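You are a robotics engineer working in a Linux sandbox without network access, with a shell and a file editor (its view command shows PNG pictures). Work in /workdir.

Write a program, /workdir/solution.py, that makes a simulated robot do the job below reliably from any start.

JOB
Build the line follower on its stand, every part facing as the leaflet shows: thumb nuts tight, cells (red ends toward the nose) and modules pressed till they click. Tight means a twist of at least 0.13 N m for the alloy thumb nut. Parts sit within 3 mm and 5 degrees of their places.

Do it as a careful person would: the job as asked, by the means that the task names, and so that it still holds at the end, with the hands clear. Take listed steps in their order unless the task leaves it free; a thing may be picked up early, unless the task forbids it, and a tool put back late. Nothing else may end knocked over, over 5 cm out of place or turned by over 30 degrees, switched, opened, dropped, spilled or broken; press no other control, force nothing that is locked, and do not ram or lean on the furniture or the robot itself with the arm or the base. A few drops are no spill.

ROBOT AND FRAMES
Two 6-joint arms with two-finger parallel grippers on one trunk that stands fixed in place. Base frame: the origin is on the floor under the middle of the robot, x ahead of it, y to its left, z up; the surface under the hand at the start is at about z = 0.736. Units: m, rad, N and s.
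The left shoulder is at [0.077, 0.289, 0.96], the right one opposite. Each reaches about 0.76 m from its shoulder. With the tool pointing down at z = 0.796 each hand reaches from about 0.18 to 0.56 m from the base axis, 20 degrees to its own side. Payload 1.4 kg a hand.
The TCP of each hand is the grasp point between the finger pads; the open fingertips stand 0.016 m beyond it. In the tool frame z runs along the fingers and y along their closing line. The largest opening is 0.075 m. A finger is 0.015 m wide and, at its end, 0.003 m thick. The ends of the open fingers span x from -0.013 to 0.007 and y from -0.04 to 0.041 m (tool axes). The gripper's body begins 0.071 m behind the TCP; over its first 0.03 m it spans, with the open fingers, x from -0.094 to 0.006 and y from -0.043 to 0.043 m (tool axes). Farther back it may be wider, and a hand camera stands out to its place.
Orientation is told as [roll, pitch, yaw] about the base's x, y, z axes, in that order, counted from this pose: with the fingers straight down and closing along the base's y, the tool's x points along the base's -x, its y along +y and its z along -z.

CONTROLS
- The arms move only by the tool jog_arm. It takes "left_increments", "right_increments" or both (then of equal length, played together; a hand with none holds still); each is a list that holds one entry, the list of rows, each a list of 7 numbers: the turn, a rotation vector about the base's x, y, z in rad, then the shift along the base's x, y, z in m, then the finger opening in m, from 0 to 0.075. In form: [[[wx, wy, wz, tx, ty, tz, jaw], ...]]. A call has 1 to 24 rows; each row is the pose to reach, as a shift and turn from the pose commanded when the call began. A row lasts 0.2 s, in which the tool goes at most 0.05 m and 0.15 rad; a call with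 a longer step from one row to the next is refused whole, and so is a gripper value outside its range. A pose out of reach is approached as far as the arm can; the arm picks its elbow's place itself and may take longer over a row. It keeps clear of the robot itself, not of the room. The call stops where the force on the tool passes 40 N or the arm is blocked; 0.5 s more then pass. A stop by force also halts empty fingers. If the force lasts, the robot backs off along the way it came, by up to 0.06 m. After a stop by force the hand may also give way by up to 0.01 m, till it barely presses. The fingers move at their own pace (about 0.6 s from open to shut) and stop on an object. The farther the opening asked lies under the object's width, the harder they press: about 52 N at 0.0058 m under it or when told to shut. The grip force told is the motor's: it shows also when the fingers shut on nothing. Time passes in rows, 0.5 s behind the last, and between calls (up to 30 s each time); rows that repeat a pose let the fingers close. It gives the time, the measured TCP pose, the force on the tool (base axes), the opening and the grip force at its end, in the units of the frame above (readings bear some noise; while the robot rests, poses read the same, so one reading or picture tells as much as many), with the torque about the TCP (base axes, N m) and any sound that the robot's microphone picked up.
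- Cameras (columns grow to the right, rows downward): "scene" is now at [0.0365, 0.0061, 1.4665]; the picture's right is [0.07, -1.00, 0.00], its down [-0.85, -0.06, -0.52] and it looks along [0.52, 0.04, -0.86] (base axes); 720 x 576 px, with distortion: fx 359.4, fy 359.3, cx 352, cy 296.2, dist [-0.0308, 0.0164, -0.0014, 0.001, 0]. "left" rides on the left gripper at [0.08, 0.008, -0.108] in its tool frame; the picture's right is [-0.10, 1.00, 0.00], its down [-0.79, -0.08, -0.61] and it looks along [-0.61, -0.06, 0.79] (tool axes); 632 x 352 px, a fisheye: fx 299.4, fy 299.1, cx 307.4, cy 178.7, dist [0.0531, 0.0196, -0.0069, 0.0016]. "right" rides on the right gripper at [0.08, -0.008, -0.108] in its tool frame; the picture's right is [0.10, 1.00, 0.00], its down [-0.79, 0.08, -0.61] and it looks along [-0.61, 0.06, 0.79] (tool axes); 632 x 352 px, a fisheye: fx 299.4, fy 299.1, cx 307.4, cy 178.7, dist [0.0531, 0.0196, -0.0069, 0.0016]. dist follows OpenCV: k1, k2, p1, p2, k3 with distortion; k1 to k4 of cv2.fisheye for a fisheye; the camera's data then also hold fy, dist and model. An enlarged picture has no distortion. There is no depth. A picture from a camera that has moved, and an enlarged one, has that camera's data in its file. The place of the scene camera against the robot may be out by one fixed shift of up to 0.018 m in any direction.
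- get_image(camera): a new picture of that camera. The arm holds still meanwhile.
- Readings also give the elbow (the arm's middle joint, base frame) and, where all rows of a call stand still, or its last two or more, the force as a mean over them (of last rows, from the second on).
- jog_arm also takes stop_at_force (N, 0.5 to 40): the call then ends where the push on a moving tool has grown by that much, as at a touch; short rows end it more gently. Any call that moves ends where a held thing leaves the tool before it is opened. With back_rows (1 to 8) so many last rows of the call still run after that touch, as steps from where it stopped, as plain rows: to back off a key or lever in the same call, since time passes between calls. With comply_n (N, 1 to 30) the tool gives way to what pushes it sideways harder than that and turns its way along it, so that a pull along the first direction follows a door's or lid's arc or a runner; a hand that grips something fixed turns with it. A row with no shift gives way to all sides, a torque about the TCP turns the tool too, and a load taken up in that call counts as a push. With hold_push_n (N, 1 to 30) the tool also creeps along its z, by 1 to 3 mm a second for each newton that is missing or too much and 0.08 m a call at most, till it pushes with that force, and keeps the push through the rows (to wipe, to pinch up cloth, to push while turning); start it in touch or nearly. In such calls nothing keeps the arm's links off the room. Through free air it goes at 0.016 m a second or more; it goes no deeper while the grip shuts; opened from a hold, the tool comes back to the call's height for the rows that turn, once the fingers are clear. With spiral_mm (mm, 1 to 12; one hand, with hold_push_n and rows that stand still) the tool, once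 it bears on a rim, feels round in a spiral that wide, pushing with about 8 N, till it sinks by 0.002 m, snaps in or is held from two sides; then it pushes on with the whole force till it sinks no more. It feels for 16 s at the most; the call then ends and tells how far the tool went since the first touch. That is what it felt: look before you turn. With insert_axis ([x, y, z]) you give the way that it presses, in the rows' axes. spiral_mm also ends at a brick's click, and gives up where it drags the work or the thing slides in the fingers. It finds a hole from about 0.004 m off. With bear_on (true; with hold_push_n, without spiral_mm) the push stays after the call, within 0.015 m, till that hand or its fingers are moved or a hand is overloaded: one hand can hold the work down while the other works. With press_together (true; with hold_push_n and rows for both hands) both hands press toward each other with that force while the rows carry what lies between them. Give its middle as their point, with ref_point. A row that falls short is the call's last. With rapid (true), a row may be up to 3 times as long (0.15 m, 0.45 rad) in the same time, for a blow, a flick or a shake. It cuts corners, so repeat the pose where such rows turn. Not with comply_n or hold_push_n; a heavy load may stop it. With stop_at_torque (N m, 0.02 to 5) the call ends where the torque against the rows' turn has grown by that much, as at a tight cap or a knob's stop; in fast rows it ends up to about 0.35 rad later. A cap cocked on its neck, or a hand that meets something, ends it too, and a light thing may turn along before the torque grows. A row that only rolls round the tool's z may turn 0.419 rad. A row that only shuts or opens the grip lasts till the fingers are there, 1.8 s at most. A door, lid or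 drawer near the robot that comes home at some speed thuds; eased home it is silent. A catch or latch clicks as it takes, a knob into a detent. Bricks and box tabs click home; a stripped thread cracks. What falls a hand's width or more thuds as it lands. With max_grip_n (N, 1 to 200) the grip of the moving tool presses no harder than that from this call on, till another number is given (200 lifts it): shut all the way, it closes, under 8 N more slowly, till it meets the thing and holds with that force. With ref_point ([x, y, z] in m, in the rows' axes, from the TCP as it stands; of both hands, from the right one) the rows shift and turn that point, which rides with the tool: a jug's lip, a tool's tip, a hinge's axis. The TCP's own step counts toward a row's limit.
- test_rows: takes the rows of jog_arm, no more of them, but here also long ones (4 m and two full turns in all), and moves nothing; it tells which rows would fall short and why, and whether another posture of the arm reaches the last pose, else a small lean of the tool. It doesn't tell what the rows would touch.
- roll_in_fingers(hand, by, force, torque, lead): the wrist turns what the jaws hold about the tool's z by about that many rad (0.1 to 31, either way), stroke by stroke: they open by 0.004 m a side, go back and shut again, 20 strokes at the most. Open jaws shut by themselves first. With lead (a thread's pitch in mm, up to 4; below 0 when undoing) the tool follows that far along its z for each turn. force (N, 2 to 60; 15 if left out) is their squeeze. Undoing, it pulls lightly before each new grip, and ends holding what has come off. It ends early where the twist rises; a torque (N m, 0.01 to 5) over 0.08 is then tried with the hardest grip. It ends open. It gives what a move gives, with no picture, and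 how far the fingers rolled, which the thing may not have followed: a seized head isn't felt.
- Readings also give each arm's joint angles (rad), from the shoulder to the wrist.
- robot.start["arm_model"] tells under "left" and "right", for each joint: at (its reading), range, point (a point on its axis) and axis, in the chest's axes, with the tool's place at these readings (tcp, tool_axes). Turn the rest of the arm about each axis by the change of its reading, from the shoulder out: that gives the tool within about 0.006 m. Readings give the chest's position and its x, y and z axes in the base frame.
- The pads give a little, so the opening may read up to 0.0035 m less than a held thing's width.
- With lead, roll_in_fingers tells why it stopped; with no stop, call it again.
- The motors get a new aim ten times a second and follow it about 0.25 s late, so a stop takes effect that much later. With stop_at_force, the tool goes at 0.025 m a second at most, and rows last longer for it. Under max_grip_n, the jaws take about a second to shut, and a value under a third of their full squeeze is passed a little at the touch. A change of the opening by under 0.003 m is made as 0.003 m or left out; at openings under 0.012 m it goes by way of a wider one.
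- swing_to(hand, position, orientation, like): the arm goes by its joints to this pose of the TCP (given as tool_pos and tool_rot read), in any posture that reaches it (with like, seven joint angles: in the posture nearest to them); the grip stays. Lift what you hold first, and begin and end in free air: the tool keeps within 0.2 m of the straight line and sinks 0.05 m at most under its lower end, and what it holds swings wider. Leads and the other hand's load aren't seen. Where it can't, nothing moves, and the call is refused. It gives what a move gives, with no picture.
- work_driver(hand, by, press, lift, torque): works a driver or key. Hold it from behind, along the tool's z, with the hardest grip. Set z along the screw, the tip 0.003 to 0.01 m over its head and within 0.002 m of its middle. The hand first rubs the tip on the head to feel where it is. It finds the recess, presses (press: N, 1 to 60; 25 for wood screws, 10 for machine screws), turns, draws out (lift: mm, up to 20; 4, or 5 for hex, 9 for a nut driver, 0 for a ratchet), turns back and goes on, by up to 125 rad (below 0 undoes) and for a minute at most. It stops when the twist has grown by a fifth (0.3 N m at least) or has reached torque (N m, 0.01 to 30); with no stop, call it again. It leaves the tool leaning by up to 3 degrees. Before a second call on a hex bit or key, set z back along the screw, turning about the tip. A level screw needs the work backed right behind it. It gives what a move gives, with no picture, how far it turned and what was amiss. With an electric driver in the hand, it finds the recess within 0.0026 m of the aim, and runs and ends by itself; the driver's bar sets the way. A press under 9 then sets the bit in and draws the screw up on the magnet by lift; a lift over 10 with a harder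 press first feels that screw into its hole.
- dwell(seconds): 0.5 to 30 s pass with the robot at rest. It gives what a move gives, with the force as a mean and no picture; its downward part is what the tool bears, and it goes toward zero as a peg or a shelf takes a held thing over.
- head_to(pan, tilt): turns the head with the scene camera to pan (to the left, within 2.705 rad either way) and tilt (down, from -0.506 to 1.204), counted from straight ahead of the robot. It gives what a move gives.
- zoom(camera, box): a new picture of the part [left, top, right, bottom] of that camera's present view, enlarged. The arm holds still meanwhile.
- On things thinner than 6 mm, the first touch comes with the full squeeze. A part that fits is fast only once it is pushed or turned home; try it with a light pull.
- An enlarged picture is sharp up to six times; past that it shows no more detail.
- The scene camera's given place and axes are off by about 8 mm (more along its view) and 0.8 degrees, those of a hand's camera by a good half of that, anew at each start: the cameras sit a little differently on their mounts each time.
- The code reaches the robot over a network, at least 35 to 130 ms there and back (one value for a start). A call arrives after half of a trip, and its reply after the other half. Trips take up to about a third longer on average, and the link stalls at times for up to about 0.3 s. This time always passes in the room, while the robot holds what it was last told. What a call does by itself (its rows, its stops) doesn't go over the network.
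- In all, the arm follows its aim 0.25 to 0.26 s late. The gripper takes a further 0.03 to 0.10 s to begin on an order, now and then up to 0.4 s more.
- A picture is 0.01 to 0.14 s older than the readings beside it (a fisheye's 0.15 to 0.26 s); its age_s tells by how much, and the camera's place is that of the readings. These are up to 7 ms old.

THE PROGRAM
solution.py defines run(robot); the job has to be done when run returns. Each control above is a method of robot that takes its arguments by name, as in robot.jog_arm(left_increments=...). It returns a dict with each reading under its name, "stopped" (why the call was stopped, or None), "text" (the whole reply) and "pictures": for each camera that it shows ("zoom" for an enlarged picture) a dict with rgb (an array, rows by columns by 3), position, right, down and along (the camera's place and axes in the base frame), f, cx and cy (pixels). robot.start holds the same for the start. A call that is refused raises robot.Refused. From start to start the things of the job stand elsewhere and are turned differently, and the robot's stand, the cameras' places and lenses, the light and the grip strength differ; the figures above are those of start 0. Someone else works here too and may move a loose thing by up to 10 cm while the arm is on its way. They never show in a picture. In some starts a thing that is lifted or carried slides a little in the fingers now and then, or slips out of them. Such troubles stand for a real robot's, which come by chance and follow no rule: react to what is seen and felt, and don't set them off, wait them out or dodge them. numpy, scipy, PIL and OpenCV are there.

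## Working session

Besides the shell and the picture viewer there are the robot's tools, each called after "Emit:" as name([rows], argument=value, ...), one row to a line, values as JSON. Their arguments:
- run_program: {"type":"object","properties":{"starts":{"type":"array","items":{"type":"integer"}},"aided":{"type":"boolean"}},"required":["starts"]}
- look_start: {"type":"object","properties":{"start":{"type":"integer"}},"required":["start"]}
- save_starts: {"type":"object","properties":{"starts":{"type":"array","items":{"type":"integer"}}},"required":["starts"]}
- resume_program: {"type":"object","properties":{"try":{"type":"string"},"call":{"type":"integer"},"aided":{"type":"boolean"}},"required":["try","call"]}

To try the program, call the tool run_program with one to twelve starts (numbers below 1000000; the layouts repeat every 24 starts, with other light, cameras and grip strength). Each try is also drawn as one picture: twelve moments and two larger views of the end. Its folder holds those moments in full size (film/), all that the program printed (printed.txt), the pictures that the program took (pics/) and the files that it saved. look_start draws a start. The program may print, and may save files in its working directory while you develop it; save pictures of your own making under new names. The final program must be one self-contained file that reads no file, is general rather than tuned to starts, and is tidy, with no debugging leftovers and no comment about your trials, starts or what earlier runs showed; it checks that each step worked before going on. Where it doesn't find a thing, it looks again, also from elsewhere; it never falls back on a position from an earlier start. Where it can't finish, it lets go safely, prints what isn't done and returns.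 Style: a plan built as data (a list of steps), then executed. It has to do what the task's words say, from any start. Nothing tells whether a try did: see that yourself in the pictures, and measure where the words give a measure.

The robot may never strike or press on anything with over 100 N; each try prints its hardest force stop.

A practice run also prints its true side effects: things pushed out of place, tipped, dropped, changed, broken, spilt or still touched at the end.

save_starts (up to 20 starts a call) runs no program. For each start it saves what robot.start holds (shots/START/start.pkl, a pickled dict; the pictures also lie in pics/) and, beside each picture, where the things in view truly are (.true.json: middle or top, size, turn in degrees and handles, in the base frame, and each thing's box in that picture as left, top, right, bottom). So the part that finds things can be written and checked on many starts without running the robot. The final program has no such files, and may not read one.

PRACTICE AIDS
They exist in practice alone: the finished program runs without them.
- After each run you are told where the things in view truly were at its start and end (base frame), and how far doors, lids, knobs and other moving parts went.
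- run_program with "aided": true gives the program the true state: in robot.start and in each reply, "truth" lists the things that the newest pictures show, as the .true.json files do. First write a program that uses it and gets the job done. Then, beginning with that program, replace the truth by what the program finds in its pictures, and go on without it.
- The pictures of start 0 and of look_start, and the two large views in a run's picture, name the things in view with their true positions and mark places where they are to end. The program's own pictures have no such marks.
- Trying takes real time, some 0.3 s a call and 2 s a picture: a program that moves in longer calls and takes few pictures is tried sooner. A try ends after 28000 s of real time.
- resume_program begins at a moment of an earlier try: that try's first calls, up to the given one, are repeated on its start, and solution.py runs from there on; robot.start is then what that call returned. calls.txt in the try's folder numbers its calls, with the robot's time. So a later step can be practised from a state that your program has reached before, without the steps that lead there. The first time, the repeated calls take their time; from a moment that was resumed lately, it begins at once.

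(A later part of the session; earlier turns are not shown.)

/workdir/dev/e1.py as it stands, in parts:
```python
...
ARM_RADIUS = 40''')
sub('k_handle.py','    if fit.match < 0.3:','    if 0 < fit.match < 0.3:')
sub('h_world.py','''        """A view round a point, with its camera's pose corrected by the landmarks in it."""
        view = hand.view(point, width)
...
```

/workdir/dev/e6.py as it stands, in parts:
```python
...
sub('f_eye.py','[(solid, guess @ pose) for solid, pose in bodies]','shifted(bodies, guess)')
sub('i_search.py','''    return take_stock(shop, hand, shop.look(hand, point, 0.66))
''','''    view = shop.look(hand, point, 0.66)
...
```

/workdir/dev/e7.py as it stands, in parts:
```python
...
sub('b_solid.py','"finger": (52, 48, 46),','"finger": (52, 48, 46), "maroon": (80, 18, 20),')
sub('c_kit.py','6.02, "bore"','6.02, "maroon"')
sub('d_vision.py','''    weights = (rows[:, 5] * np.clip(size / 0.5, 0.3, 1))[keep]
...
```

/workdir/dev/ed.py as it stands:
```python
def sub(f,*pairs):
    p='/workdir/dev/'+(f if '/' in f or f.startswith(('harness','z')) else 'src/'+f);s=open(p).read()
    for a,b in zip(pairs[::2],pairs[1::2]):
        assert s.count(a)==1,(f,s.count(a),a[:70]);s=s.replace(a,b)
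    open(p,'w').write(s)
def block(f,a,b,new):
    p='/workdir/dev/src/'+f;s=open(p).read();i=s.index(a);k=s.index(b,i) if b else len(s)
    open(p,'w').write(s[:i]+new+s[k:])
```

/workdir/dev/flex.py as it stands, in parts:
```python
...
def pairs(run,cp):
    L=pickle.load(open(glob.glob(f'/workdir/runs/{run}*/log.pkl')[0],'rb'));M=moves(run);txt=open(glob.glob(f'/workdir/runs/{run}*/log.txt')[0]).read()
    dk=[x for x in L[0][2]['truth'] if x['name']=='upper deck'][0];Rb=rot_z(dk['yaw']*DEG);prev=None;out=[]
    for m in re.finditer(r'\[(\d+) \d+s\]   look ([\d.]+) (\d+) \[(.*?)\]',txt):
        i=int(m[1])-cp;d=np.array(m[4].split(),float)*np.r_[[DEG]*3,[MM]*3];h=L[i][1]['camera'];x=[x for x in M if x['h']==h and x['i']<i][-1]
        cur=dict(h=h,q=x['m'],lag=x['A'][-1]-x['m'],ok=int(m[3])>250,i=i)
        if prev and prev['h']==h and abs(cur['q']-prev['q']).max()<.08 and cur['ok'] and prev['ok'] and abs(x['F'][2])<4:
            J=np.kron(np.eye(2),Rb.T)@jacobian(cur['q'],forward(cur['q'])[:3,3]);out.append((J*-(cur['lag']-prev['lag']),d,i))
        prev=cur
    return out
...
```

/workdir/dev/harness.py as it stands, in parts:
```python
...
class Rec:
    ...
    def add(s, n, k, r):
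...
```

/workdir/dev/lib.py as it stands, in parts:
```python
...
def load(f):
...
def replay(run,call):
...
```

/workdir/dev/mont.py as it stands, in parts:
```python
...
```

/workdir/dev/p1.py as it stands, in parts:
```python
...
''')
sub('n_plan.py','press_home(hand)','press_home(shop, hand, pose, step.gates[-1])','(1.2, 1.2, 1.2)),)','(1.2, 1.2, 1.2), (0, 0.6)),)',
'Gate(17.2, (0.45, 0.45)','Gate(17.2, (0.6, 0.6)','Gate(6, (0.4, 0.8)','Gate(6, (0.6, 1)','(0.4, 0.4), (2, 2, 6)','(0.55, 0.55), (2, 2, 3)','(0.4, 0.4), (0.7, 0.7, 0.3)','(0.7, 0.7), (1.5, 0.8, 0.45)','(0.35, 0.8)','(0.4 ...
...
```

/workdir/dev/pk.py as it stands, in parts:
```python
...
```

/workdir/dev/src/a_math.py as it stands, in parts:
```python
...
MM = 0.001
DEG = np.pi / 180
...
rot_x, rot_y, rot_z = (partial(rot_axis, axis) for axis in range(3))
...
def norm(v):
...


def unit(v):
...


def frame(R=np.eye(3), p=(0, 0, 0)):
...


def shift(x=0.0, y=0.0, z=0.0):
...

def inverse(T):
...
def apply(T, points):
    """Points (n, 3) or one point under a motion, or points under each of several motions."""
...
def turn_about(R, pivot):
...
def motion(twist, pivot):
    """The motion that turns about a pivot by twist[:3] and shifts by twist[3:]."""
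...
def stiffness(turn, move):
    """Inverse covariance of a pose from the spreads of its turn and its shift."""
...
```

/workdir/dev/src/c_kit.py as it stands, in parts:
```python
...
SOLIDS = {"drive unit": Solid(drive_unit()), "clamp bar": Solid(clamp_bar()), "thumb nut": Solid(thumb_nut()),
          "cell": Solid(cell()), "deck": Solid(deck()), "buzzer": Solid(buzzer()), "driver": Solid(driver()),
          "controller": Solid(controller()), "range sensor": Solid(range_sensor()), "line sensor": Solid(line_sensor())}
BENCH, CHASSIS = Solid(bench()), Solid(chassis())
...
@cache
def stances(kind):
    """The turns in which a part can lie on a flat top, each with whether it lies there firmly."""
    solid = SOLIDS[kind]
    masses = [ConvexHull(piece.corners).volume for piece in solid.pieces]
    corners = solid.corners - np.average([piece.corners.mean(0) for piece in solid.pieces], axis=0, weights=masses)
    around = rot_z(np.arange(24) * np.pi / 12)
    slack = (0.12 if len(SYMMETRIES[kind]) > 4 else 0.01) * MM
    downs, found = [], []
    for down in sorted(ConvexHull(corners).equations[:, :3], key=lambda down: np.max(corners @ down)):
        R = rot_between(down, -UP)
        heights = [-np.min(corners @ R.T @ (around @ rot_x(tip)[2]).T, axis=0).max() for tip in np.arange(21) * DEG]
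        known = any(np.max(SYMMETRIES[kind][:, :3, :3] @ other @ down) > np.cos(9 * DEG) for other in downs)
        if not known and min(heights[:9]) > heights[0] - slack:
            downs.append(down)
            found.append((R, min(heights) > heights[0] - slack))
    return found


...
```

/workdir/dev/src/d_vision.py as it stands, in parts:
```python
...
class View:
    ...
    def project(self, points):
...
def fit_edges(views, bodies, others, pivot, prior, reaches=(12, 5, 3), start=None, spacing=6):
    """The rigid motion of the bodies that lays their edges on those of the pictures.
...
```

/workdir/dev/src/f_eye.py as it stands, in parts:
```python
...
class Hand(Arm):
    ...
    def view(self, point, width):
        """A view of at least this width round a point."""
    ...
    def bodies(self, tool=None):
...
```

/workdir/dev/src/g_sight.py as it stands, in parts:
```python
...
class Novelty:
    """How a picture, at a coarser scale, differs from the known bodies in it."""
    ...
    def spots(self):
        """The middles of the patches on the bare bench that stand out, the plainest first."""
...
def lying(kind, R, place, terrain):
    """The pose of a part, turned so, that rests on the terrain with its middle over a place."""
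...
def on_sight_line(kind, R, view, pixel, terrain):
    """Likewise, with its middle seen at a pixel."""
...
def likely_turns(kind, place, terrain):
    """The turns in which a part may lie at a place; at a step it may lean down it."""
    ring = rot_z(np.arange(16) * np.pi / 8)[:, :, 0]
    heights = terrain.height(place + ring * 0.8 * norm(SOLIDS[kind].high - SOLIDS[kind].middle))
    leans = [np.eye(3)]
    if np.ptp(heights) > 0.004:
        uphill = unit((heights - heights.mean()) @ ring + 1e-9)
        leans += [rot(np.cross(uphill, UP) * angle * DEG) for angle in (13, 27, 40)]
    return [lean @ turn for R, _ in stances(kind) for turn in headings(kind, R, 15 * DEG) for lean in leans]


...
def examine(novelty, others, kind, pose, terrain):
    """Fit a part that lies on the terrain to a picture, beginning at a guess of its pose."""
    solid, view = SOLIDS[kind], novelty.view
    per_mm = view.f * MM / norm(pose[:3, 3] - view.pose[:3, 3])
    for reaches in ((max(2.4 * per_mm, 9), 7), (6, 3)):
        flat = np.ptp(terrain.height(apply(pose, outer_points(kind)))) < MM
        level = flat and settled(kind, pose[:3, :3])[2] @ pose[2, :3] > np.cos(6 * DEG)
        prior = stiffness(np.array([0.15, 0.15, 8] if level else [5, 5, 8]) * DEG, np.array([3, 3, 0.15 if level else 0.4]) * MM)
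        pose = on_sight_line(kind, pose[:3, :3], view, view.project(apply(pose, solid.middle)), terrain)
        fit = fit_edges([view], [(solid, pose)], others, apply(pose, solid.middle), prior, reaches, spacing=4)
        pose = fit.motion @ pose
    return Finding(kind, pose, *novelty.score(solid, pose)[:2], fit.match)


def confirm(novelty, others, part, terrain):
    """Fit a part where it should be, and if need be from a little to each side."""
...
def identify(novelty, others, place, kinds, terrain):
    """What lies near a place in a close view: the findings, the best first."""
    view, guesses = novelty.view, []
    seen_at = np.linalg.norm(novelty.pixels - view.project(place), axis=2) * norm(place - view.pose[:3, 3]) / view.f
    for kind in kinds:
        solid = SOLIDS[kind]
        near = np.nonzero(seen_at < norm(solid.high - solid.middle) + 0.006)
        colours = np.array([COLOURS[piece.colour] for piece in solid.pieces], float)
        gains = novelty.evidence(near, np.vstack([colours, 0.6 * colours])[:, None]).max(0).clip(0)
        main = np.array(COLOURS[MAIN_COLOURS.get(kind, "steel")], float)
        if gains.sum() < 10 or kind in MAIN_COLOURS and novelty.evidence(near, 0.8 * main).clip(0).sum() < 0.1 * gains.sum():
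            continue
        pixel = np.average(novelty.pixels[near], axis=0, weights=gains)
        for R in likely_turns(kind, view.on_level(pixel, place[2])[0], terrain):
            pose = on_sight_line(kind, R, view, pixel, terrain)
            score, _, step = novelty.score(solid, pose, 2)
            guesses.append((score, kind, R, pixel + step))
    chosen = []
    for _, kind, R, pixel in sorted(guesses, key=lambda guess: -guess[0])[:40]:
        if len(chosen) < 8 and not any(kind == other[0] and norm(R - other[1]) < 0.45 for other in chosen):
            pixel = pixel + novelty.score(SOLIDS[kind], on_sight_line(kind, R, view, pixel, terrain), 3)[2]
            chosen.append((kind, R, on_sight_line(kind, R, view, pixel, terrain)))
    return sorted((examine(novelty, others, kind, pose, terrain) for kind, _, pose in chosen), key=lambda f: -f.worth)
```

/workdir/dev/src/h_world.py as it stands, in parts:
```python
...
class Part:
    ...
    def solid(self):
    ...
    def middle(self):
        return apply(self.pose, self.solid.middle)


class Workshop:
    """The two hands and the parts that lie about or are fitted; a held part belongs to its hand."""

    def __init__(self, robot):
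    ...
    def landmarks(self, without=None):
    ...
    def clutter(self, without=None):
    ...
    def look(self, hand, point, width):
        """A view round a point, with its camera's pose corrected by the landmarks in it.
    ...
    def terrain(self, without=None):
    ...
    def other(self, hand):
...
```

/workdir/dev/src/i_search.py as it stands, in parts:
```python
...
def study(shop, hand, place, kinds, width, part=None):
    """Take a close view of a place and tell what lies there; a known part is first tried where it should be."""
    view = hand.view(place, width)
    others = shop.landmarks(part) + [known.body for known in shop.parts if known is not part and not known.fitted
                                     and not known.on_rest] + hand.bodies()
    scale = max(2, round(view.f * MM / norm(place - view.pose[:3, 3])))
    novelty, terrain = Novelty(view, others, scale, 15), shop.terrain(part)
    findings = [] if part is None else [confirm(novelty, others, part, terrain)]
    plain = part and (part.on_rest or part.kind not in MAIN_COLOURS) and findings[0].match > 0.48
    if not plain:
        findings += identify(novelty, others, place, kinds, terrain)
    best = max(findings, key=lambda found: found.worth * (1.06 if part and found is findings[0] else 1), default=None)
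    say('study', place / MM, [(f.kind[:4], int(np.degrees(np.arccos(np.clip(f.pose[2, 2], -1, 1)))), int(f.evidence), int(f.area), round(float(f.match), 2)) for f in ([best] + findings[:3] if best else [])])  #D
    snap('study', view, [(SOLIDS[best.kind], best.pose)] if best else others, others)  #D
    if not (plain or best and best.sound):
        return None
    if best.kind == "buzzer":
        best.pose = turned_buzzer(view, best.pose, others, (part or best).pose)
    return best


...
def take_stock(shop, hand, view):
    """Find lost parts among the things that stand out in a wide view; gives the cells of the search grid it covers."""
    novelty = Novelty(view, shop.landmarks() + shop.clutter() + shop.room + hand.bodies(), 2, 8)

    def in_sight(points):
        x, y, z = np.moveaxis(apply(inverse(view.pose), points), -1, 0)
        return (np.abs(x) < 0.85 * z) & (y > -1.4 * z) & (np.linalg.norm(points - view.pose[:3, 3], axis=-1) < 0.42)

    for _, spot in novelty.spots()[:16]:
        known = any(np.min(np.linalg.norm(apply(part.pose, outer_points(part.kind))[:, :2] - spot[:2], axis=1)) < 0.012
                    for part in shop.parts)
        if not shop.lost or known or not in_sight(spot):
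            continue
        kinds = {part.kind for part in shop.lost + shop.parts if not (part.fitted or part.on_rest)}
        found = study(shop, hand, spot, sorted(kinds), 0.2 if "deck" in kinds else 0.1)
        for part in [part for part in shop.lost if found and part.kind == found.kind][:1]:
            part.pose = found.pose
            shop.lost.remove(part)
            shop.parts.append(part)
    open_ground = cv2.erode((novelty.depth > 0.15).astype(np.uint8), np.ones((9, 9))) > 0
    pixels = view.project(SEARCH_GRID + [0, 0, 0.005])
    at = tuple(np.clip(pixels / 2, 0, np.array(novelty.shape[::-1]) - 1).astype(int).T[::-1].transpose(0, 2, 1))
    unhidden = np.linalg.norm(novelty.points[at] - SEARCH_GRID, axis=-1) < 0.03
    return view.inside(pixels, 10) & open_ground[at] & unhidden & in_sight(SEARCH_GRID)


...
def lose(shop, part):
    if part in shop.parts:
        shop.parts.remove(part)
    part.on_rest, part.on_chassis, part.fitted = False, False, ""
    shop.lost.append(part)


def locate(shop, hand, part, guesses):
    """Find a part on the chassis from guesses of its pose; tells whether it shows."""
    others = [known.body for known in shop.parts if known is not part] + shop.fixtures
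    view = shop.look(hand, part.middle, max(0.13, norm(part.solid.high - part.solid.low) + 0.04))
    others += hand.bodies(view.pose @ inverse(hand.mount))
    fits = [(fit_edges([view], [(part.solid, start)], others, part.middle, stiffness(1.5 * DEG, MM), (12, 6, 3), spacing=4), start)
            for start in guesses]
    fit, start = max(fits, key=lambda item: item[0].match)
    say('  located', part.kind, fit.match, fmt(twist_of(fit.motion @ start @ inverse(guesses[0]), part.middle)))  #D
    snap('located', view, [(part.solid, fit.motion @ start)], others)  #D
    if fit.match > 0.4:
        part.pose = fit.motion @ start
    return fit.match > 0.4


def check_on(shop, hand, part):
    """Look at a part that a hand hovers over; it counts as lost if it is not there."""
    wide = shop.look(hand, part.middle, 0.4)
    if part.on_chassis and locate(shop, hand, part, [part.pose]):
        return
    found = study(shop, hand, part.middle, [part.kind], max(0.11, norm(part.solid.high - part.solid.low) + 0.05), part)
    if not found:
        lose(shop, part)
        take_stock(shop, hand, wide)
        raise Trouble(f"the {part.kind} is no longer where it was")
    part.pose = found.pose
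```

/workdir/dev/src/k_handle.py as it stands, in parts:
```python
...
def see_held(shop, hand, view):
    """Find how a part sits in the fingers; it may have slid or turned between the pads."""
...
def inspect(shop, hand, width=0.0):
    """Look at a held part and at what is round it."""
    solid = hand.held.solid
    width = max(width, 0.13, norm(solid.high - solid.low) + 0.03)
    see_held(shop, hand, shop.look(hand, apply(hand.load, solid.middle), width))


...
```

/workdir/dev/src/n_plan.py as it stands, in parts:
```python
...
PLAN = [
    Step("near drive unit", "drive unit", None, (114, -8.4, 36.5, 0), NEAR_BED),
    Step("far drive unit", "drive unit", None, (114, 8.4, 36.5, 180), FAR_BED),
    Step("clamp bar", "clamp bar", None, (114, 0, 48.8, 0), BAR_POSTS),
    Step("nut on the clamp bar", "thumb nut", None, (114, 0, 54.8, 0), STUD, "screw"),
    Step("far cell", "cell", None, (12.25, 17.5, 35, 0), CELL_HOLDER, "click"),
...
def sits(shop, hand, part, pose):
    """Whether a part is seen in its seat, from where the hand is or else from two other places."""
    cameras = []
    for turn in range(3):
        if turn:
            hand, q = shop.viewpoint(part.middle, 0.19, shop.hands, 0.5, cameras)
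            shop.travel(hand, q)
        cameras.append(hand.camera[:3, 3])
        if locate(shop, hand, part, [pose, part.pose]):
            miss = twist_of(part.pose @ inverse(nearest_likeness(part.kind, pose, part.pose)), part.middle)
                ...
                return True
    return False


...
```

View /workdir/pics/m1.png

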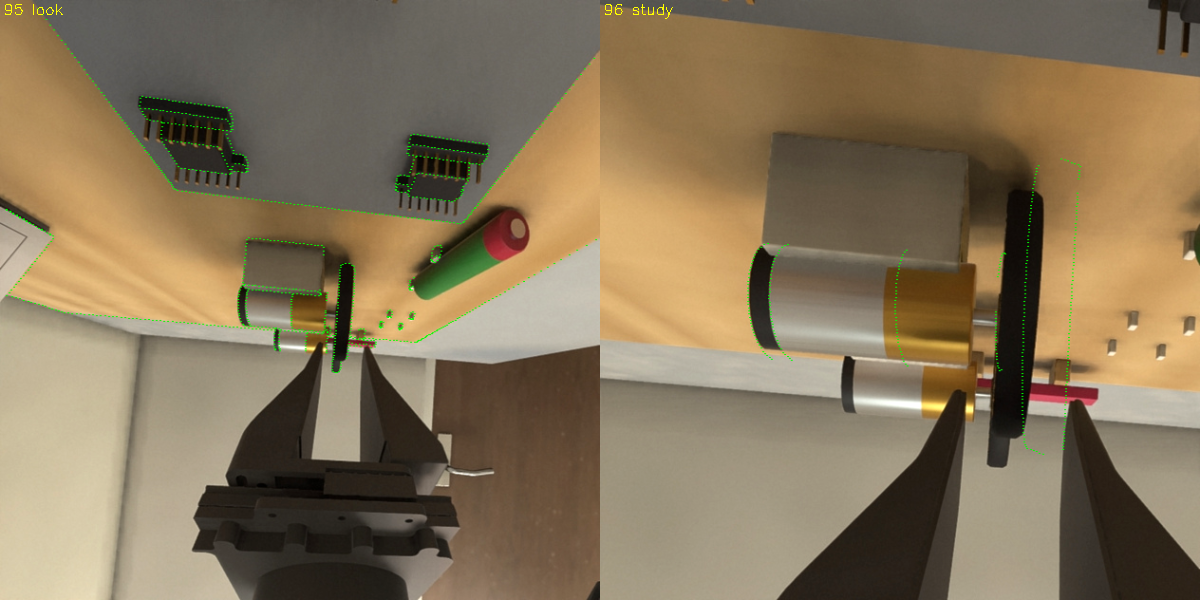

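```bash
cd /workdir/dev; python - <<'EOF'
from ed import *
sub('g_sight.py','''        pose = on_sight_line(kind, pose[:3, :3], view, view.project(apply(pose, solid.middle)), terrain)
        fit =''','''        R, middle = pose[:3, :3], apply(pose, solid.middle)
        steep = unit(view.pose[:3, 3] - middle)[2] > 0.45
        pose = on_sight_line(kind, R, view, view.project(middle), terrain) if steep else lying(kind, R, middle, terrain)
        fit =''')
sub('i_search.py','''    for _, spot in novelty.spots()[:16]:''','''    for part in [part for part in shop.lost if part.pose is not None and in_sight(part.middle)]:
        found = study(shop, hand, part.middle, [], part.span + 0.06, part)
        if found:
            regain(shop, part, found.pose)
    for _, spot in novelty.spots()[:16]:''',
'''            part.pose = found.pose
            shop.lost.remove(part)
            shop.parts.append(part)
''','''            regain(shop, part, found.pose)
            part.on_rest = False
''','"""Find lost parts among the things that stand out in a wide view; gives the cells of the search grid it covers."""',
'"""Find lost parts where they last were or among what stands out in a wide view; gives the search grid\'s cells that it covers."""',
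'''    part.on_rest, part.on_chassis, part.fitted = False, False, ""
    shop.lost.append(part)
''','''    part.on_chassis, part.fitted = False, ""
    shop.lost.append(part)


def regain(shop, part, pose):
    part.pose = pose
    shop.lost.remove(part)
    shop.parts.append(part)
''','max(0.13, norm(part.solid.high - part.solid.low) + 0.04)','max(0.13, part.span + 0.04)','max(0.11, norm(part.solid.high - part.solid.low) + 0.05)','max(0.11, part.span + 0.05)')
sub('h_world.py','''        return apply(self.pose, self.solid.middle)
''','''        return apply(self.pose, self.solid.middle)

    @property
    def span(self):
        return norm(self.solid.high - self.solid.low)
''')
sub('k_handle.py','''    solid = hand.held.solid
    width = max(width, 0.13, norm(solid.high - solid.low) + 0.03)
    see_held(shop, hand, shop.look(hand, apply(hand.load, solid.middle), width))''','''    middle = apply(hand.load, hand.held.solid.middle)
    see_held(shop, hand, shop.look(hand, middle, max(width, 0.13, hand.held.span + 0.03)))''')
EOF
cat > V <<'EOF'
#!/usr/bin/env python
# end state of aided runs against the nominal seats
from lib import *
KINDS = {'drive unit': 'drive unit', 'clamp bar': 'clamp bar', 'upper deck': 'deck', 'lithium cell': 'cell', 'line sensor': 'line sensor','alloy thumb nut': 'thumb nut', 'controller board': 'controller', 'driver module': 'driver', 'buzzer module': 'buzzer', 'range sensor': 'range sensor'}
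for f in sorted(sum([glob.glob(f'/workdir/runs/{a}*') for a in sys.argv[1:]],[])):
    log=pickle.load(open(f+'/log.pkl','rb'));T=[e['truth'] for n,k,e,t in log if e.get('truth')]
    last=max(T[-4:][::-1],key=len);cs=[x for t in T for x in t if x['name']=='robot chassis'];c=cs[-1]
    C=frame(rot_z(c['yaw']*DEG),np.array(c['centre'])-[0,0,.0375]);P,Q,N=[],[],[]
    for s in PLAN:
        S=frame(rot_z(s.seat[3]*DEG),np.array(s.seat[:3])*MM);S=shift(.012,0,.054)@S if s.base else S
        m=apply(S,SOLIDS[s.kind].middle);xs=[x for x in last if KINDS.get(x['name'])==s.kind]
        if xs: x=min(xs,key=lambda x:norm(x['centre']-apply(C,m)));P.append(m);Q.append(apply(inverse(C),np.array(x['centre'])));N.append((s,x))
    P,Q=np.array(P),np.array(Q);d=Q-P;ok=np.linalg.norm(d,axis=1)<.006
    a=np.polyfit(P[ok,0],d[ok,1],1)[0] if ok.sum()>5 else 0;d=Q@rot_z(a)-P;d-=np.median(d[ok],axis=0)
    o=[]
    for (s,x),e in zip(N,d):
        per=360 if s.kind in('drive unit','cell','deck','driver','controller','range sensor') else 180
        y=0 if s.kind=='thumb nut' else (x['yaw']-c['yaw']-a/DEG-s.seat[3]+per/2)%per-per/2;t=0 if s.kind in('cell','drive unit') else x.get('tilt',0)
        if norm(e)>.0015 or abs(y)>2 or t>1: o.append(f"{s.name} {np.round(e/MM,1)} y{y:.0f} t{t};")
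    print(f[-11:],len(N),'chassis',np.round((np.array(c['centre'])-cs[0]['centre'])/MM),c['yaw']-cs[0]['yaw'],c.get('tilt'),*o[:6])
EOF
chmod +x V; ./V 046; grep -n "located thumb" ../runs/046_start28/log.txt | head -4 | cut -c1-150; cat K
```

```text
046_start28 15 chassis [ 0. -1.  0.] 0.0 0 far drive unit [-0.6 -1.4  0. ] y0 t0; clamp bar [-0.1  0.5 -0.3] y-4 t0;
046_start31 15 chassis [-1.  1.  0.] 0.0 0 clamp bar [-0.2  0.4 -0.3] y-3 t0;
046_start32 15 chassis [0. 1. 0.] 0.0 0 rear nut on the deck [-0.1 -0.1  0.5] y0 t180;
046_start37 15 chassis [0. 0. 0.] 0.0 0 far drive unit [  0.  -82.3   0. ] y-180 t0; clamp bar [-507.8  -17.6  -36.3] y0 t0; nut on the clamp bar [ 58.8  54.8 -54.3] y0 t0; far cell [ -63.6 -139.7  -25.5] y12 t0; near cell [ -63.6 -104.7  -25.5] y12 t0; upper deck [259.1  62.7 -42. ] y0 t0;
046_start38 15 chassis [0. 0. 0.] 0.0 0
046_start47 15 chassis [0. 0. 0.] -1.0 0 clamp bar [-0.2 -1.  -0.3] y3 t0;
187:[143 258s]   located thumb nut 1.0 [-0.29  0.13 -0.02 -0.07 -0.05  0.06]
191:[145 262s]   located thumb nut 0.99 [-0.28 -0.01 -0.13  0.02 -0.32  0.22]
237:[222 458s]   located thumb nut 0.99 [-0.05  0.22  0.01  0.07 -0.15 -0.04]
399:[336 629s]   located thumb nut 0.96 [-0.15 -0.19  0.04  0.39 -0.62  0.14]
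#!/bin/bash
# K run [from] [to] : key lines
./L $1 150 | awk "/STEP ${2:-0}/,/STEP ${3:-99} /" | grep -E "STEP|start|stop |dipped|rubbed|pressed|done|TRUTH|TROUBLE|gripped|put down|slide|found off|SOUND"
```

```bash
cd /workdir/dev; python - <<'EOF'
import pickle
for r in (32,31,28,38,47,37):
    log=pickle.load(open(f'/workdir/runs/046_start{r}/log.pkl','rb'))
    print(r,[(x['name'][:9],x['tilt']) for x in log[0][2]['truth'] if x.get('tilt',0)>5 and 'cell' not in x['name'] and 'drive u' not in x['name']])
EOF
grep "study.*\[('thum" ../runs/046_start32/log.txt | cut -c1-190 | head; ./L 046_start32 170 | awk '/STEP 8/,/STEP 9/' | grep -v "stroke\|nudge" | head -30; python - <<'EOF'
from lib import *
for call in (115,222):
    shop,hand=replay('046_start28',call);bar=[p for p in shop.parts if p.kind=='clamp bar'][0]
    view=hand.view(bar.middle,.15)
    oth=[p.body for p in shop.parts if p is not bar]+hand.bodies()
    f=fit_edges([view],[(CHASSIS,np.eye(4))],oth+[bar.body,(BENCH,np.eye(4))],bar.middle,stiffness(1*DEG,2*MM),(12,6,3),spacing=3);c=f.motion
    for a in (0,-4):
        p=turn_about(rot_z(a*DEG),bar.middle)@bar.pose
        g=fit_edges([view],[(bar.solid,p)],oth+shop.fixtures,bar.middle,stiffness(3*DEG,2*MM),(16,8,4,3),spacing=3)
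        R=(inverse(c)@g.motion@p)[:3,:3];print(call,f.match,g.match,np.degrees(np.arctan(R[1,0]/R[0,0])))
EOF
```

```text
32 [('controlle', 176), ('driver mo', 158), ('buzzer mo', 180), ('range sen', 90)]
31 [('alloy thu', 90), ('alloy thu', 180), ('range sen', 90)]
28 [('alloy thu', 180), ('range sen', 90)]
38 [('range sen', 114)]
47 [('range sen', 130)]
37 [('line sens', 82), ('controlle', 176), ('range sen', 90)]
[15 14s] study [ 194.45 -112.11    7.  ] [('thum', 0, 539, 292, 0.82), ('thum', 0, 539, 292, 0.82), ('thum', 179, 517, 288, 0.59), ('thum', 43, 437, 305, 0.36)]
[16 14s] study [-79.37  97.78   7.  ] [('thum', 179, 430, 341, 0.64), ('thum', 179, 430, 341, 0.64), ('thum', 43, 439, 240, 0.4), ('thum', 43, 380, 327, 0.44)]
[17 14s] study [165.16 153.57   7.  ] [('thum', 75, -207, 317, 0.33), ('thum', 75, -207, 317, 0.33), ('thum', 89, -208, 314, 0.27), ('thum', 77, -217, 324, 0.21)]
[24 46s] study [133.39  50.99   7.  ] [('thum', 77, -101, 206, 0.31), ('thum', 77, -101, 206, 0.31), ('thum', 84, -113, 222, 0.31), ('thum', 90, -114, 197, 0.36)]
[31 58s] study [-37.08 -95.27   7.  ] [('thum', 0, 707, 338, 0.93), ('thum', 0, 707, 338, 0.93), ('thum', 179, 675, 335, 0.65), ('thum', 43, 536, 349, 0.65)]
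[38 73s] study [-133.23    2.61    7.  ] [('thum', 78, -24, 273, 0.28), ('thum', 78, -24, 273, 0.28), ('thum', 78, -27, 271, 0.26), ('thum', 87, -57, 259, 0.25)]
[225 329s] study [ 194.   -111.75    6.22] [('thum', 0, 591, 262, 0.88), ('thum', 0, 591, 262, 0.88)]
[520 852s] study [-37.8  -96.86   6.22] [('thum', 0, 586, 278, 0.91), ('thum', 0, 586, 278, 0.91)]
[647 1119s] study [-81.54  98.8    6.22] [('thum', 179, 414, 273, 0.58), ('thum', 179, 414, 273, 0.58)]
[665 1146s] study [ 171.74 -198.99   -5.98] [('thum', 179, 502, 242, 0.74), ('thum', 179, 502, 242, 0.74)]
[644 1106s] === STEP 8 rear nut on the deck
[644 1106s] start thumb nut 25.93 left width 17.8 33.8 skew 0.0 along [0.09 0.33 -0.94] tip [-0.2 0.74 10.04] 43
[645 1119s] travel left 5 to [-85.67 95.38 47.04] miss [0.37 0.05 0.54 -2.86 1.1 -0.18] None
[646 1119s] look 0.75 489 [0.01 -0.05 0.02 -1.97 0.01 -0.18]
[647 1119s] study [-81.54 98.8 6.22] [('thum', 179, 414, 273, 0.58), ('thum', 179, 414, 273, 0.58)]
[647 1119s] found off by [0. -0. -0.5 3.48 0.72 -0.04]
[648 1122s] at grip [0.65 -0.13 0.15 1.5 3.15 1.04]
[652 1126s] settled [0.23 0.07 -0.02 0.76 1.27 0.91] [2.29 5.22 -0.83]
[653 1127s] gripped 15.8 of 17.8 45.4
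[655 1128s] look 0.74 83 [-0.02 0.03 -0. 1.08 -0.15 0.12]
[655 1128s] slide search 0.51 26.97 0.51 26.97 [0. 0. 0. 0. 0. 0.]
[655 1128s] held 0.51 [-0.03 0.75 0.01 -0.01 -0.05 -0.03]
[655 1128s] stop 21.95 False [170. -200. -5.98] tilt 180.0 along [0.18 -0.31 -0.93] 33.8
[656 1133s] travel left 16 to [168.55 -197.45 22.82] miss [-0.03 0.26 -0.02 0.22 -0.47 -3.] None
[657 1133s] look 0.93 86 [-0. -0.05 -0.11 -0. -0.81 0.22]
[657 1133s] held 0.51 [0.01 -0.34 -0. -0.18 -0.01 0.02]
[658 1135s] put down [0.12 -0.07 0.03 1.73 0.99 1.84] [0.19 0.74 2.81]
[660 1138s] start thumb nut 17.72 right width 17.8 33.8 skew 0.0 along [-0.25 -0.43 -0.87] tip [-2.04 0.55 9.17] 43
[661 1142s] travel left 18 to [-276.26 -265.61 345.67] miss [0.05 0.08 0.27 -0.77 -1.5 2.44] None
[663 1146s] travel right 14 to [173.11 -193.67 30.59] miss [0.04 0.22 0.21 -1.58 0.23 -4.12] None
[664 1146s] look 0.76 298 [0.16 0. 0.17 -1.2 -1. 0.94]
[665 1146s] study [171.74 -198.99 -5.98] [('thum', 179, 502, 242, 0.74), ('thum', 179, 502, 242, 0.74)]
[665 1146s] found off by [0.01 0. -0.02 -2.65 2.48 0.13]
[666 1149s] at grip [0.06 0.09 0.13 -1.45 1.37 1.31]
[670 1154s] settled [0.19 0.07 0.42 -0.97 1.3 1.35] [-1.38 -0.48 2.49]
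[671 1155s] gripped 16.7 of 17.8 41.3
[673 1156s] look 0.83 53 [-0.05 0.03 -0.04 -0. 0.02 0.13]
[673 1156s] held 0.85 [-0.01 -0.59 0. 0.28 0.15 -0.02]
[673 1156s] stop 13.91 False [20.01 -240.04 -2.22] tilt 101.9 along [-0.72 0.2 -0.67] 33.8
[674 1161s] travel right 16 to [32.71 -244.41 22.55] miss [-0.34 -0.56 -0.02 2.35 -1.55 -4.41] None
115 0.7343565995036967 0.6238288757596794 0.21616149529878925
115 0.7343565995036967 0.623941780910143 0.21434857205616561
222 0.6661854625943123 0.741004151460883 -3.713093556983304
222 0.6661854625943123 0.741491274132953 -3.718902094665236
```

```bash
cd /workdir/dev; ./M 046_start32 3 500 16 647 665; cat > w13.py <<'EOF'
from lib import *
import re
FLIP=frame(rot_x(np.pi),(0,0,.012))
for run in sys.argv[1:]:
  for f in sorted(glob.glob(f'/workdir/runs/{run}*')):
    r=f.split('/')[-1]
    for l in open(f+'/log.txt'):
        m=re.match(r"\[(\d+) \d+s\] study \[(.*?)\] \[\('thum', (\d+), (\d+), \d+, ([\d.]+)",l)
        if not m or float(m[5])<.45 or 10<int(m[3])<170: continue
        shop,hand=replay(r,int(m[1]));place=np.array(m[2].split(),float)*MM
        view=hand.view(place,.1);part=next((p for p in shop.parts if p.kind=='thumb nut' and norm(p.middle-place)<.012),None)
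        others=shop.landmarks(part)+shop.clutter(part)+hand.bodies();scale=max(2,round(view.f*MM/norm(place-view.pose[:3,3])))
        nov,ter=Novelty(view,others,scale,15),shop.terrain(part)
        b=identify(nov,others,place,['thumb nut'],ter)[0];o=[]
        for p in (b.pose,b.pose@FLIP):
            g=confirm(nov,others,Part('thumb nut',p),ter);o+=[int(g.pose[2,2]<0)*180,int(g.evidence),round(g.match,2),int(g.worth),'|']
        d=view.pose[:3,3]-place
        print(r,m[1],'was',m[3],m[5],'dist %.0f elev %.0f'%(norm(d)/MM,np.degrees(np.arcsin(unit(d)[2]))),*o,flush=True)
EOF
python w13.py 046_start32 046_start31 046_start28 046_start47
```

```text
046_start32 15 was 0 0.82 dist 286 elev 81 0 541 0.82 607 | 180 514 0.59 458 |
046_start32 16 was 179 0.64 dist 415 elev 43 180 427 0.64 403 | 0 506 0.97 642 |
046_start32 31 was 0 0.93 dist 303 elev 73 0 711 0.93 871 | 180 675 0.65 645 |
046_start32 225 was 0 0.88 dist 173 elev 76 0 592 0.9 712 | 180 571 0.62 527 |
046_start32 520 was 0 0.91 dist 161 elev 63 0 586 0.91 711 | 180 547 0.57 476 |
046_start32 647 was 179 0.58 dist 156 elev 45 0 487 0.94 605 | 180 417 0.58 367 |
046_start32 665 was 179 0.74 dist 172 elev 84 0 515 0.93 633 | 180 505 0.74 525 |
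046_start31 14 was 0 0.86 dist 287 elev 75 0 609 0.87 710 | 180 583 0.61 530 |
046_start31 15 was 179 0.88 dist 304 elev 72 180 534 0.88 632 | 0 526 0.75 551 |
046_start31 182 was 0 0.96 dist 152 elev 44 180 352 0.6 315 | 0 413 0.95 518 |
046_start31 373 was 179 0.93 dist 164 elev 88 180 561 0.91 681 | 0 560 0.85 646 |
046_start28 17 was 0 0.95 dist 350 elev 51 0 566 0.96 713 | 180 506 0.64 478 |
046_start28 21 was 0 0.77 dist 290 elev 76 0 728 0.78 786 | 180 692 0.52 566 |
046_start28 23 was 179 0.92 dist 333 elev 62 180 369 0.92 453 | 0 367 0.78 398 |
046_start28 120 was 0 0.97 dist 153 elev 38 0 422 0.97 538 | 180 366 0.55 311 |
046_start28 321 was 0 0.98 dist 141 elev 19 0 242 0.98 309 | 180 187 0.43 137 |
046_start28 409 was 179 0.93 dist 161 elev 86 180 521 0.92 638 | 0 526 0.86 610 |
046_start47 16 was 0 0.9 dist 284 elev 86 0 664 0.9 795 | 180 656 0.85 757 |
046_start47 17 was 1 0.93 dist 335 elev 58 0 490 0.93 602 | 180 448 0.6 404 |
046_start47 18 was 179 0.61 dist 352 elev 54 180 483 0.61 442 | 0 534 0.92 653 |
046_start47 147 was 0 0.97 dist 171 elev 44 0 587 0.97 746 | 180 454 0.6 409 |
046_start47 337 was 0 0.92 dist 171 elev 70 0 539 0.93 661 | 180 519 0.6 466 |
046_start47 413 was 179 0.8 dist 173 elev 85 0 624 0.93 765 | 180 609 0.8 671 |
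046_start47 424 was 179 0.86 dist 175 elev 86 0 606 0.92 741 | 180 600 0.85 691 |
```

View /workdir/pics/m1.png

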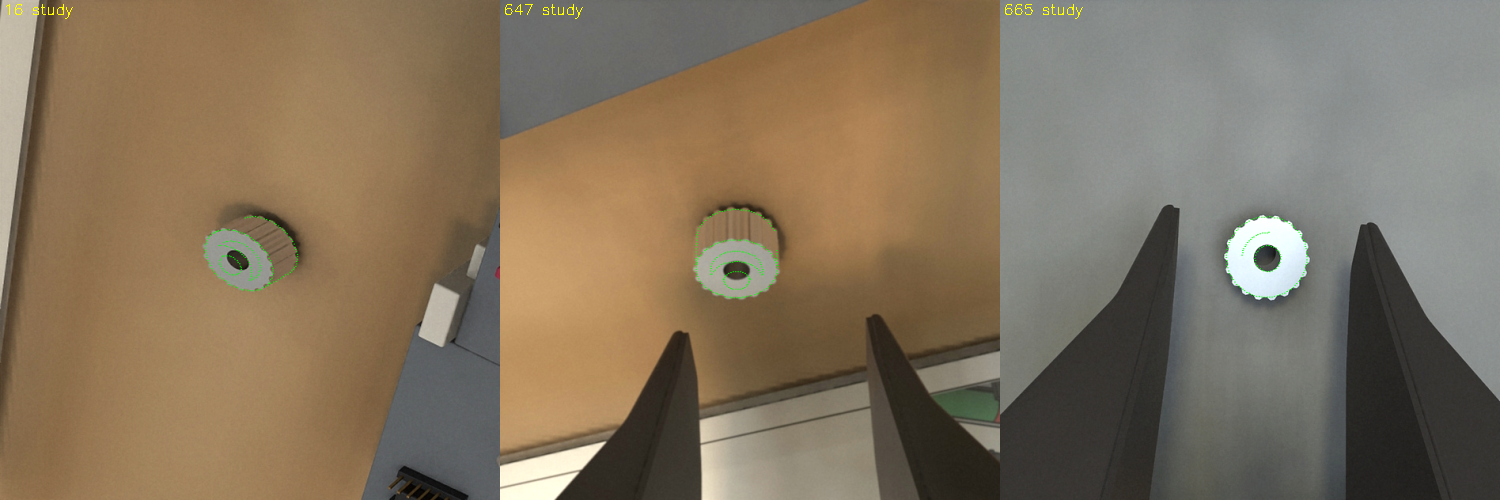

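```bash
cd /workdir/dev; python - <<'EOF'
from ed import *
sub('g_sight.py','"""The turns in which a part may lie at a place; at a step it may lean down it."""','"""The turns in which a part may lie at a place, each with the number of its stance; at a step it may lean down it."""',
'return [lean @ turn for R, _ in stances(kind) for turn','return [(k, lean @ turn) for k, (R, _) in enumerate(stances(kind)) for turn',
'        for R in likely_turns(','        for stance, R in likely_turns(',
'''            guesses.append((score, kind, R, pixel + step))
    chosen = []
    for _, kind, R, pixel in sorted(guesses, key=lambda guess: -guess[0])[:40]:
        if len(chosen) < 8 and not any(kind == other[0] and norm(R - other[1]) < 0.45 for other in chosen):
''','''            guesses.append((score, kind, stance, R, pixel + step))
    chosen, tried = [], set()
    for rank, (_, kind, stance, R, pixel) in enumerate(sorted(guesses, key=lambda guess: -guess[0])):
        wanted = rank < 40 and len(chosen) < 8 or kind == chosen[0][0] and (kind, stance) not in tried
        if wanted and not any(kind == other[0] and norm(R - other[1]) < 0.45 for other in chosen):
            tried.add((kind, stance))
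''')
sub('c_kit.py','''@cache
def stances(kind):''','''def overturned(kind, pose):
    """The poses in which a part looks almost the same: a nut's collar shows little."""
    return [pose @ frame(rot_x(np.pi), (0, 0, 0.012))] if kind == "thumb nut" else []


@cache
def stances(kind):''')
sub('i_search.py','''    best = max(findings, key=lambda found: found.worth * (1.06''','''    for found in findings[:2]:
        findings += [confirm(novelty, others, Part(found.kind, pose), terrain) for pose in overturned(found.kind, found.pose)]
    best = max(findings, key=lambda found: found.worth * (1.06''')
sub('n_plan.py','[pose, part.pose])','[pose, part.pose, *overturned(part.kind, pose)])')
EOF
./L 046_start32 170 | awk '/STEP 2/,/STEP 3/' | grep -v "nudge\|  look\|travel" | head -90 | cut -c1-130
```

```text
[108 167s] === STEP 2 clamp bar
[108 167s] start clamp bar 3.93 left width 18.0 34.0 skew 0.0 along [0. 0.5 -0.87] tip [-0. -28.62 2.07] 1
[110 172s] look 0.67 308 [0.03 -0.13 0.02 0.39 0.11 0.05]
[111 172s] study [-394. -20. 15.] [('clam', 0, 836, 882, 0.79), ('clam', 0, 836, 882, 0.79)]
[111 172s] found off by [-0.06 0.17 0.02 0.24 1.16 -0.03]
[112 175s] at grip [0.45 -0.02 0.1 -0.63 1.3 -0.16]
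[113 176s] settled [0.05 -0.21 0.11 0.1 -0.33 -0.76] [0.09 -1.1 -0.72]
[114 177s] gripped 16.9 of 18.0 36.8
[116 178s] look 0.56 123 [-0.02 -0.07 -0.03 0.04 0.05 -0.37]
[116 178s] held 0.84 [-0.15 -0.03 0.11 -0.29 -0.09 -0.05]
[116 178s] stop 1.71 True [114. -0. 51.8] tilt 0.0 along [0. 0.5 -0.87] 34.0
[118 183s] look 0.81 684 [-0.17 0.1 -0.05 -0.47 0.79 -0.38]
[118 183s] held 0.79 [0.15 0.02 0.02 0.01 0.03 0.02]
[121 186s] look 0.77 448 [0.01 -0.03 0.12 -1. 1.31 -0.25]
[121 186s] held 0.73 [-0.14 0.09 -0.11 -0.04 -0.02 -0.04]
[121 186s] line up [-0.31 -0.09 -0.17 0.02 -1.47 -1.87] [-0.21 -0.06 -0.11 0.69 -1.86 -0.94]
[127 194s] lined [0.17 0.04 -0.55 0.49 0.24 -0.05]
[128 195s] dipped [-0.55 0.23 0.83 -0.38 -0.22 16.41] gate 17.2 [-1.15 -1.61 0.98]
[129 195s] look 0.8 468 [-0.02 -0.06 0.05 0.03 -0.02 0.04]
[129 195s] held 0.64 [0.21 -0.04 -0.15 0.05 -0. 0.04]
[129 195s] seen [-0.59 -0.02 0.91 -0.53 -0.44 16.38]
[131 199s] look 0.78 467 [0.05 0.04 -0.23 1.9 -1.44 -0.14]
[131 199s] held 0.65 [0.04 -0.02 -0.01 0. -0. -0.01]
[131 199s] rubbed [0.47 -0.05 -0.25 2.27 0.6 16.44]
[133 204s] look 0.79 485 [-0.06 -0.03 0.08 -0.96 0.46 0.18]
[133 204s] held 0.66 [-0.02 -0.29 0.03 -0.04 0.02 0.04]
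[133 204s] rubbed [0.51 -0.24 -0.19 -0.59 1.26 16.16]
[136 207s] look 0.76 452 [0.02 0.02 0.01 -0.03 0.23 -0.06]
[136 207s] held 0.74 [-0.18 0.01 0.15 -0.01 -0.02 -0.07]
[136 207s] line up [-0.93 0.62 0.28 -0.3 -1.04 -4.83] [-0.62 0.41 0.19 1.15 -0.23 -2.42]
[138 210s] lined [-0.64 0.54 0.01 0.83 -0.28 -2.45]
[139 211s] dipped [0.31 -0.16 -0.01 -0.62 0.5 16.41] gate 17.2 [-1.67 -0.77 1.5]
[140 211s] look 0.79 478 [-0.05 -0.02 -0.03 0.09 -0.19 -0.18]
[140 211s] held 0.66 [0.2 -0.2 -0.18 0.03 0.01 0.05]
[140 211s] seen [0.43 -0.41 0.03 -0.55 0.31 16.22]
[142 216s] look 0.79 478 [0.09 0.05 0.03 -0.02 0.17 0.48]
[142 216s] held 0.64 [-0.03 0.07 0.03 -0.02 -0. -0.03]
[142 216s] rubbed [0.54 -0.12 -0.08 1.25 3.09 16.52]
[144 220s] look 0.77 467 [-0.05 -0. -0.09 0.86 -0.97 -0.18]
[144 220s] held 0.66 [0.12 -0.62 -0.07 0.01 0. 0.]
[144 220s] rubbed [1.16 -0.11 -0.27 0.77 1.22 16.59]
[147 223s] look 0.77 466 [-0.03 -0.07 0.09 -0.44 0.54 -0.18]
[147 223s] held 0.76 [-0.21 -0.01 0.14 -0.05 -0.01 0.01]
[147 223s] line up [-0.62 -0.36 0.01 0.61 0.22 -1.42] [-0.42 -0.24 0. 1.5 0.82 -0.71]
[149 226s] lined [0.07 0.33 -0.22 0.95 0.88 -0.08]
[150 228s] dipped [-0.43 -0.16 0.34 -0.97 -1.33 16.22] gate 17.2 [-4.04 -4.56 1.16]
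[151 228s] look 0.79 473 [0.02 0.02 0.05 -0.78 0.65 0.14]
[151 228s] held 0.67 [0.01 -0.05 -0.03 0.07 -0. 0.02]
[151 228s] seen [-0.39 -0.14 0.41 -1.77 -0.71 16.28]
[153 232s] look 0.78 463 [0.03 0.02 -0.02 -0.02 -0.23 0.17]
[153 232s] held 0.67 [0.08 0. -0.05 -0.02 0.01 0.01]
[153 232s] rubbed [0.49 -0.19 -0.09 -0.46 2.54 15.67]
[155 236s] look 0.77 461 [0.02 0.01 -0.14 1.52 -0.98 -0.11]
[155 236s] held 0.67 [0.07 -1.37 -0.03 0.02 0. -0.05]
[155 236s] rubbed [1.78 -0.06 -0.2 1.11 1.99 16.17]
[158 240s] look 0.77 465 [-0.1 -0.04 -0.05 0.19 -0.18 -0.09]
[158 240s] held 0.67 [-0.01 -0.12 -0.01 -0.07 -0. 0.04]
[158 240s] line up [-0.97 -0.45 0.24 0.14 0.99 0.82] [-0.65 -0.3 0.16 -0.05 1.4 0.41]
[161 244s] lined [-0.15 0.33 0.2 -0.97 0.42 0.06]
[162 245s] dipped [0.06 -0.31 -0.28 0.16 -0.06 17.48] gate 17.2 [-0.84 -0.56 2.8]
[163 245s] look 0.76 458 [-0.02 0.01 0.15 -1.61 1. -0.02]
[163 245s] held 0.69 [-0.12 0.09 0.04 0.04 -0.01 -0.]
[163 245s] seen [-0.08 -0.13 -0.14 -1.5 0.97 17.26]
[165 249s] look 0.77 459 [0.08 -0.03 -0.16 2.08 -1.5 0.26]
[165 249s] held 0.65 [0.06 -0.18 -0.02 0. -0.01 -0.02]
[165 249s] rubbed [0.61 -0.31 -0.1 1.12 1.29 15.65]
[167 254s] look 0.77 457 [-0.06 -0.02 0.06 -1.28 1.38 -0.4]
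[167 254s] held 0.66 [-0.06 -0.67 0.06 -0.01 0.03 0.02]
[167 254s] rubbed [0.9 -0.09 -0.59 0.25 2. 15.59]
[169 256s] look 0.74 428 [0.04 0.06 0.07 -0.29 0.06 0.32]
[169 256s] held 0.76 [-0.19 0.08 0.11 -0.04 -0. -0.09]
[169 256s] line up [-1.14 0.13 0.58 -0. -2.52 -4.78] [-0.76 0.09 0.39 1.61 -2.69 -2.39]
[170 256s] look 0.74 430 [0.01 0.01 0.01 -0.12 -0.16 -0.02]
[170 256s] held 0.77 [0.01 -0.01 0. 0.01 0.01 -0.]
[170 256s] line up [-1.12 0.1 0.59 0.11 -2.37 -4.74] [-0.75 0.07 0.39 1.79 -2.46 -2.37]
[171 256s] look 0.74 433 [0.02 -0.01 0. -0.01 -0.02 0.]
[171 256s] held 0.75 [-0. 0. -0. -0.01 -0. 0.01]
[171 256s] line up [-1.12 0.09 0.58 0.12 -2.38 -4.74] [-0.75 0.06 0.39 1.79 -2.47 -2.37]
[176 262s] lined [-0.21 0.15 0.05 0.13 -0.03 -0.12]
[177 264s] dipped [-0.04 0.12 -0.05 0.15 -0.27 16.02] gate 17.2 [-2.89 -2.96 1.17]
[178 264s] look 0.77 459 [-0.06 -0.05 -0.01 0.12 0.01 -0.17]
[178 264s] held 0.66 [0.18 -0.22 -0.1 0.04 -0. 0.07]
[178 264s] seen [0.12 -0.13 -0.05 0.42 -0.14 16.1]
[180 268s] look 0.75 428 [-0.03 -0.04 0.01 -0.09 0.29 0.22]
[180 268s] held 0.67 [0.15 0.02 -0.11 0. -0.02 -0.02]
[180 268s] rubbed [0.19 -0.53 -0.35 1.98 2.52 16.87]
[182 273s] look 0.74 422 [0.06 0.05 -0.11 0.98 -0.63 -0.08]
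[182 273s] held 0.7 [-0.01 -1.07 -0.05 -0.06 0.01 0.03]
[182 273s] rubbed [1.73 -0.3 -0.44 2.13 3.06 19.09]
[182 273s] TROUBLE the clamp bar does not go into its seat
```

```bash
cd /workdir/dev; ./M 046_start32 2 750 129_held 178_held; python - <<'EOF'
import pickle,numpy as np
log=pickle.load(open('/workdir/runs/046_start32/log.pkl','rb'))
for i in (121,129,131,133,140,142,151,163,178):
    T=log[i][2].get('truth',[]);b=[x for x in T if x['name']=='clamp bar'];c=[x for x in T if x['name']=='robot chassis']
    print(i,[(x['centre'],x['yaw'],x['tilt']) for x in b+c])
EOF
./K 046_start32 2 3 | tail -12 | cut -c1-130; grep -h "gate 17.2" ../runs/046_start{31,28,38,47}/log.txt ../runs/044*/log.txt | cut -c1-90
```

```text
121 [([0.533, -0.011, 0.819], -84.0, 1), ([0.522, 0.104, 0.782], -84.0, 0)]
129 [([0.531, -0.01, 0.814], -83.0, 0), ([0.522, 0.104, 0.782], -84.0, 0)]
131 [([0.532, -0.012, 0.814], -85.0, 1), ([0.522, 0.104, 0.782], -84.0, 0)]
133 [([0.532, -0.009, 0.813], -84.0, 1), ([0.522, 0.104, 0.782], -84.0, 0)]
140 [([0.531, -0.01, 0.814], -84.0, 1), ([0.522, 0.104, 0.782], -84.0, 0)]
142 [([0.534, -0.011, 0.814], -84.0, 1), ([0.522, 0.103, 0.782], -84.0, 0)]
151 [([0.53, -0.008, 0.814], -84.0, 0), ([0.522, 0.104, 0.782], -84.0, 0)]
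163 [([0.532, -0.009, 0.815], -84.0, 0), ([0.522, 0.104, 0.782], -84.0, 0)]
178 [([0.531, -0.01, 0.814], -84.0, 0), ([0.522, 0.104, 0.782], -84.0, 0)]
[182 273s] TROUBLE the clamp bar does not go into its seat
[182 273s] stop 8.66 False [20. -270. -8.98] tilt 0.0 along [0.43 0. -0.9] 34.0
[185 281s] put down [0.11 -0.11 -0.15 0.35 -0.63 2.91] [-1.37 -2.17 6.18]
[188 284s] start clamp bar 3.16 right width 18.0 34.0 skew 0.0 along [-0.34 0. -0.94] tip [0. 20.77 2.19] 1
[193 293s] found off by [-0.06 -0.18 -1.77 -2.98 2.24 0.15]
[197 299s] gripped 16.7 of 18.0 51.2
[199 300s] stop 0.78 True [114. 0. 51.8] tilt 0.0 along [-0. 0.35 -0.94] 34.0
[214 318s] dipped [0.53 -0.37 -0.05 0.24 -0.38 11.92] gate 17.2 [1.22 -1.74 1.2]
[218 322s] dipped [-0.31 -0.29 -0.08 0.1 0.35 1.55] gate 6 [1.56 -4.29 0.88]
[222 326s] TRUTH clamp [113.5 -1.1 52.5] y180 t1 chass [0. -0.3 37.5] y0 t0
[222 326s] done 2 158 s 114 calls
[222 326s] === STEP 3 nut on the clamp bar
[131 231s]   dipped [-0.13  0.28 -0.28 -0.51 -0.03 16.36] gate 17.2 [-2.04 -0.75  1.39]
[162 282s]   dipped [ 0.12 -0.08  0.05  0.43 -0.51 15.06] gate 17.2 [ 1.62 -5.33  2.46]
[106 206s]   dipped [-1.14  0.41 -0.25 -1.47 -1.41 11.33] gate 17.2 [-4.31 -3.33  0.09]
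[162 275s]   dipped [ 0.02 -0.64 -0.27  0.18 -1.   13.38] gate 17.2 [ 1.82 -3.24  0.38]
[125 233s]   dipped [-0.22  0.53 -0.52 -0.4   0.12 14.52] gate 17.2 [-2.41 -3.    1.68]
[143 222s]   dipped [-0.15  0.43  0.48 -0.05  0.14 14.23] gate 17.2 [-3.28 -1.57  1.47]
[121 177s]   dipped [-0.31  0.44 -0.01  0.33  0.39 17.22] gate 17.2 [-1.7  -2.17  1.78]
[132 194s]   dipped [ 0.58 -0.55 -0.36  0.03  0.61 16.24] gate 17.2 [-3.03 -3.56  2.37]
[144 211s]   dipped [-0.13 -0.14 -0.09 -0.43 -0.75 16.  ] gate 17.2 [-3.15 -3.75  2.56]
```

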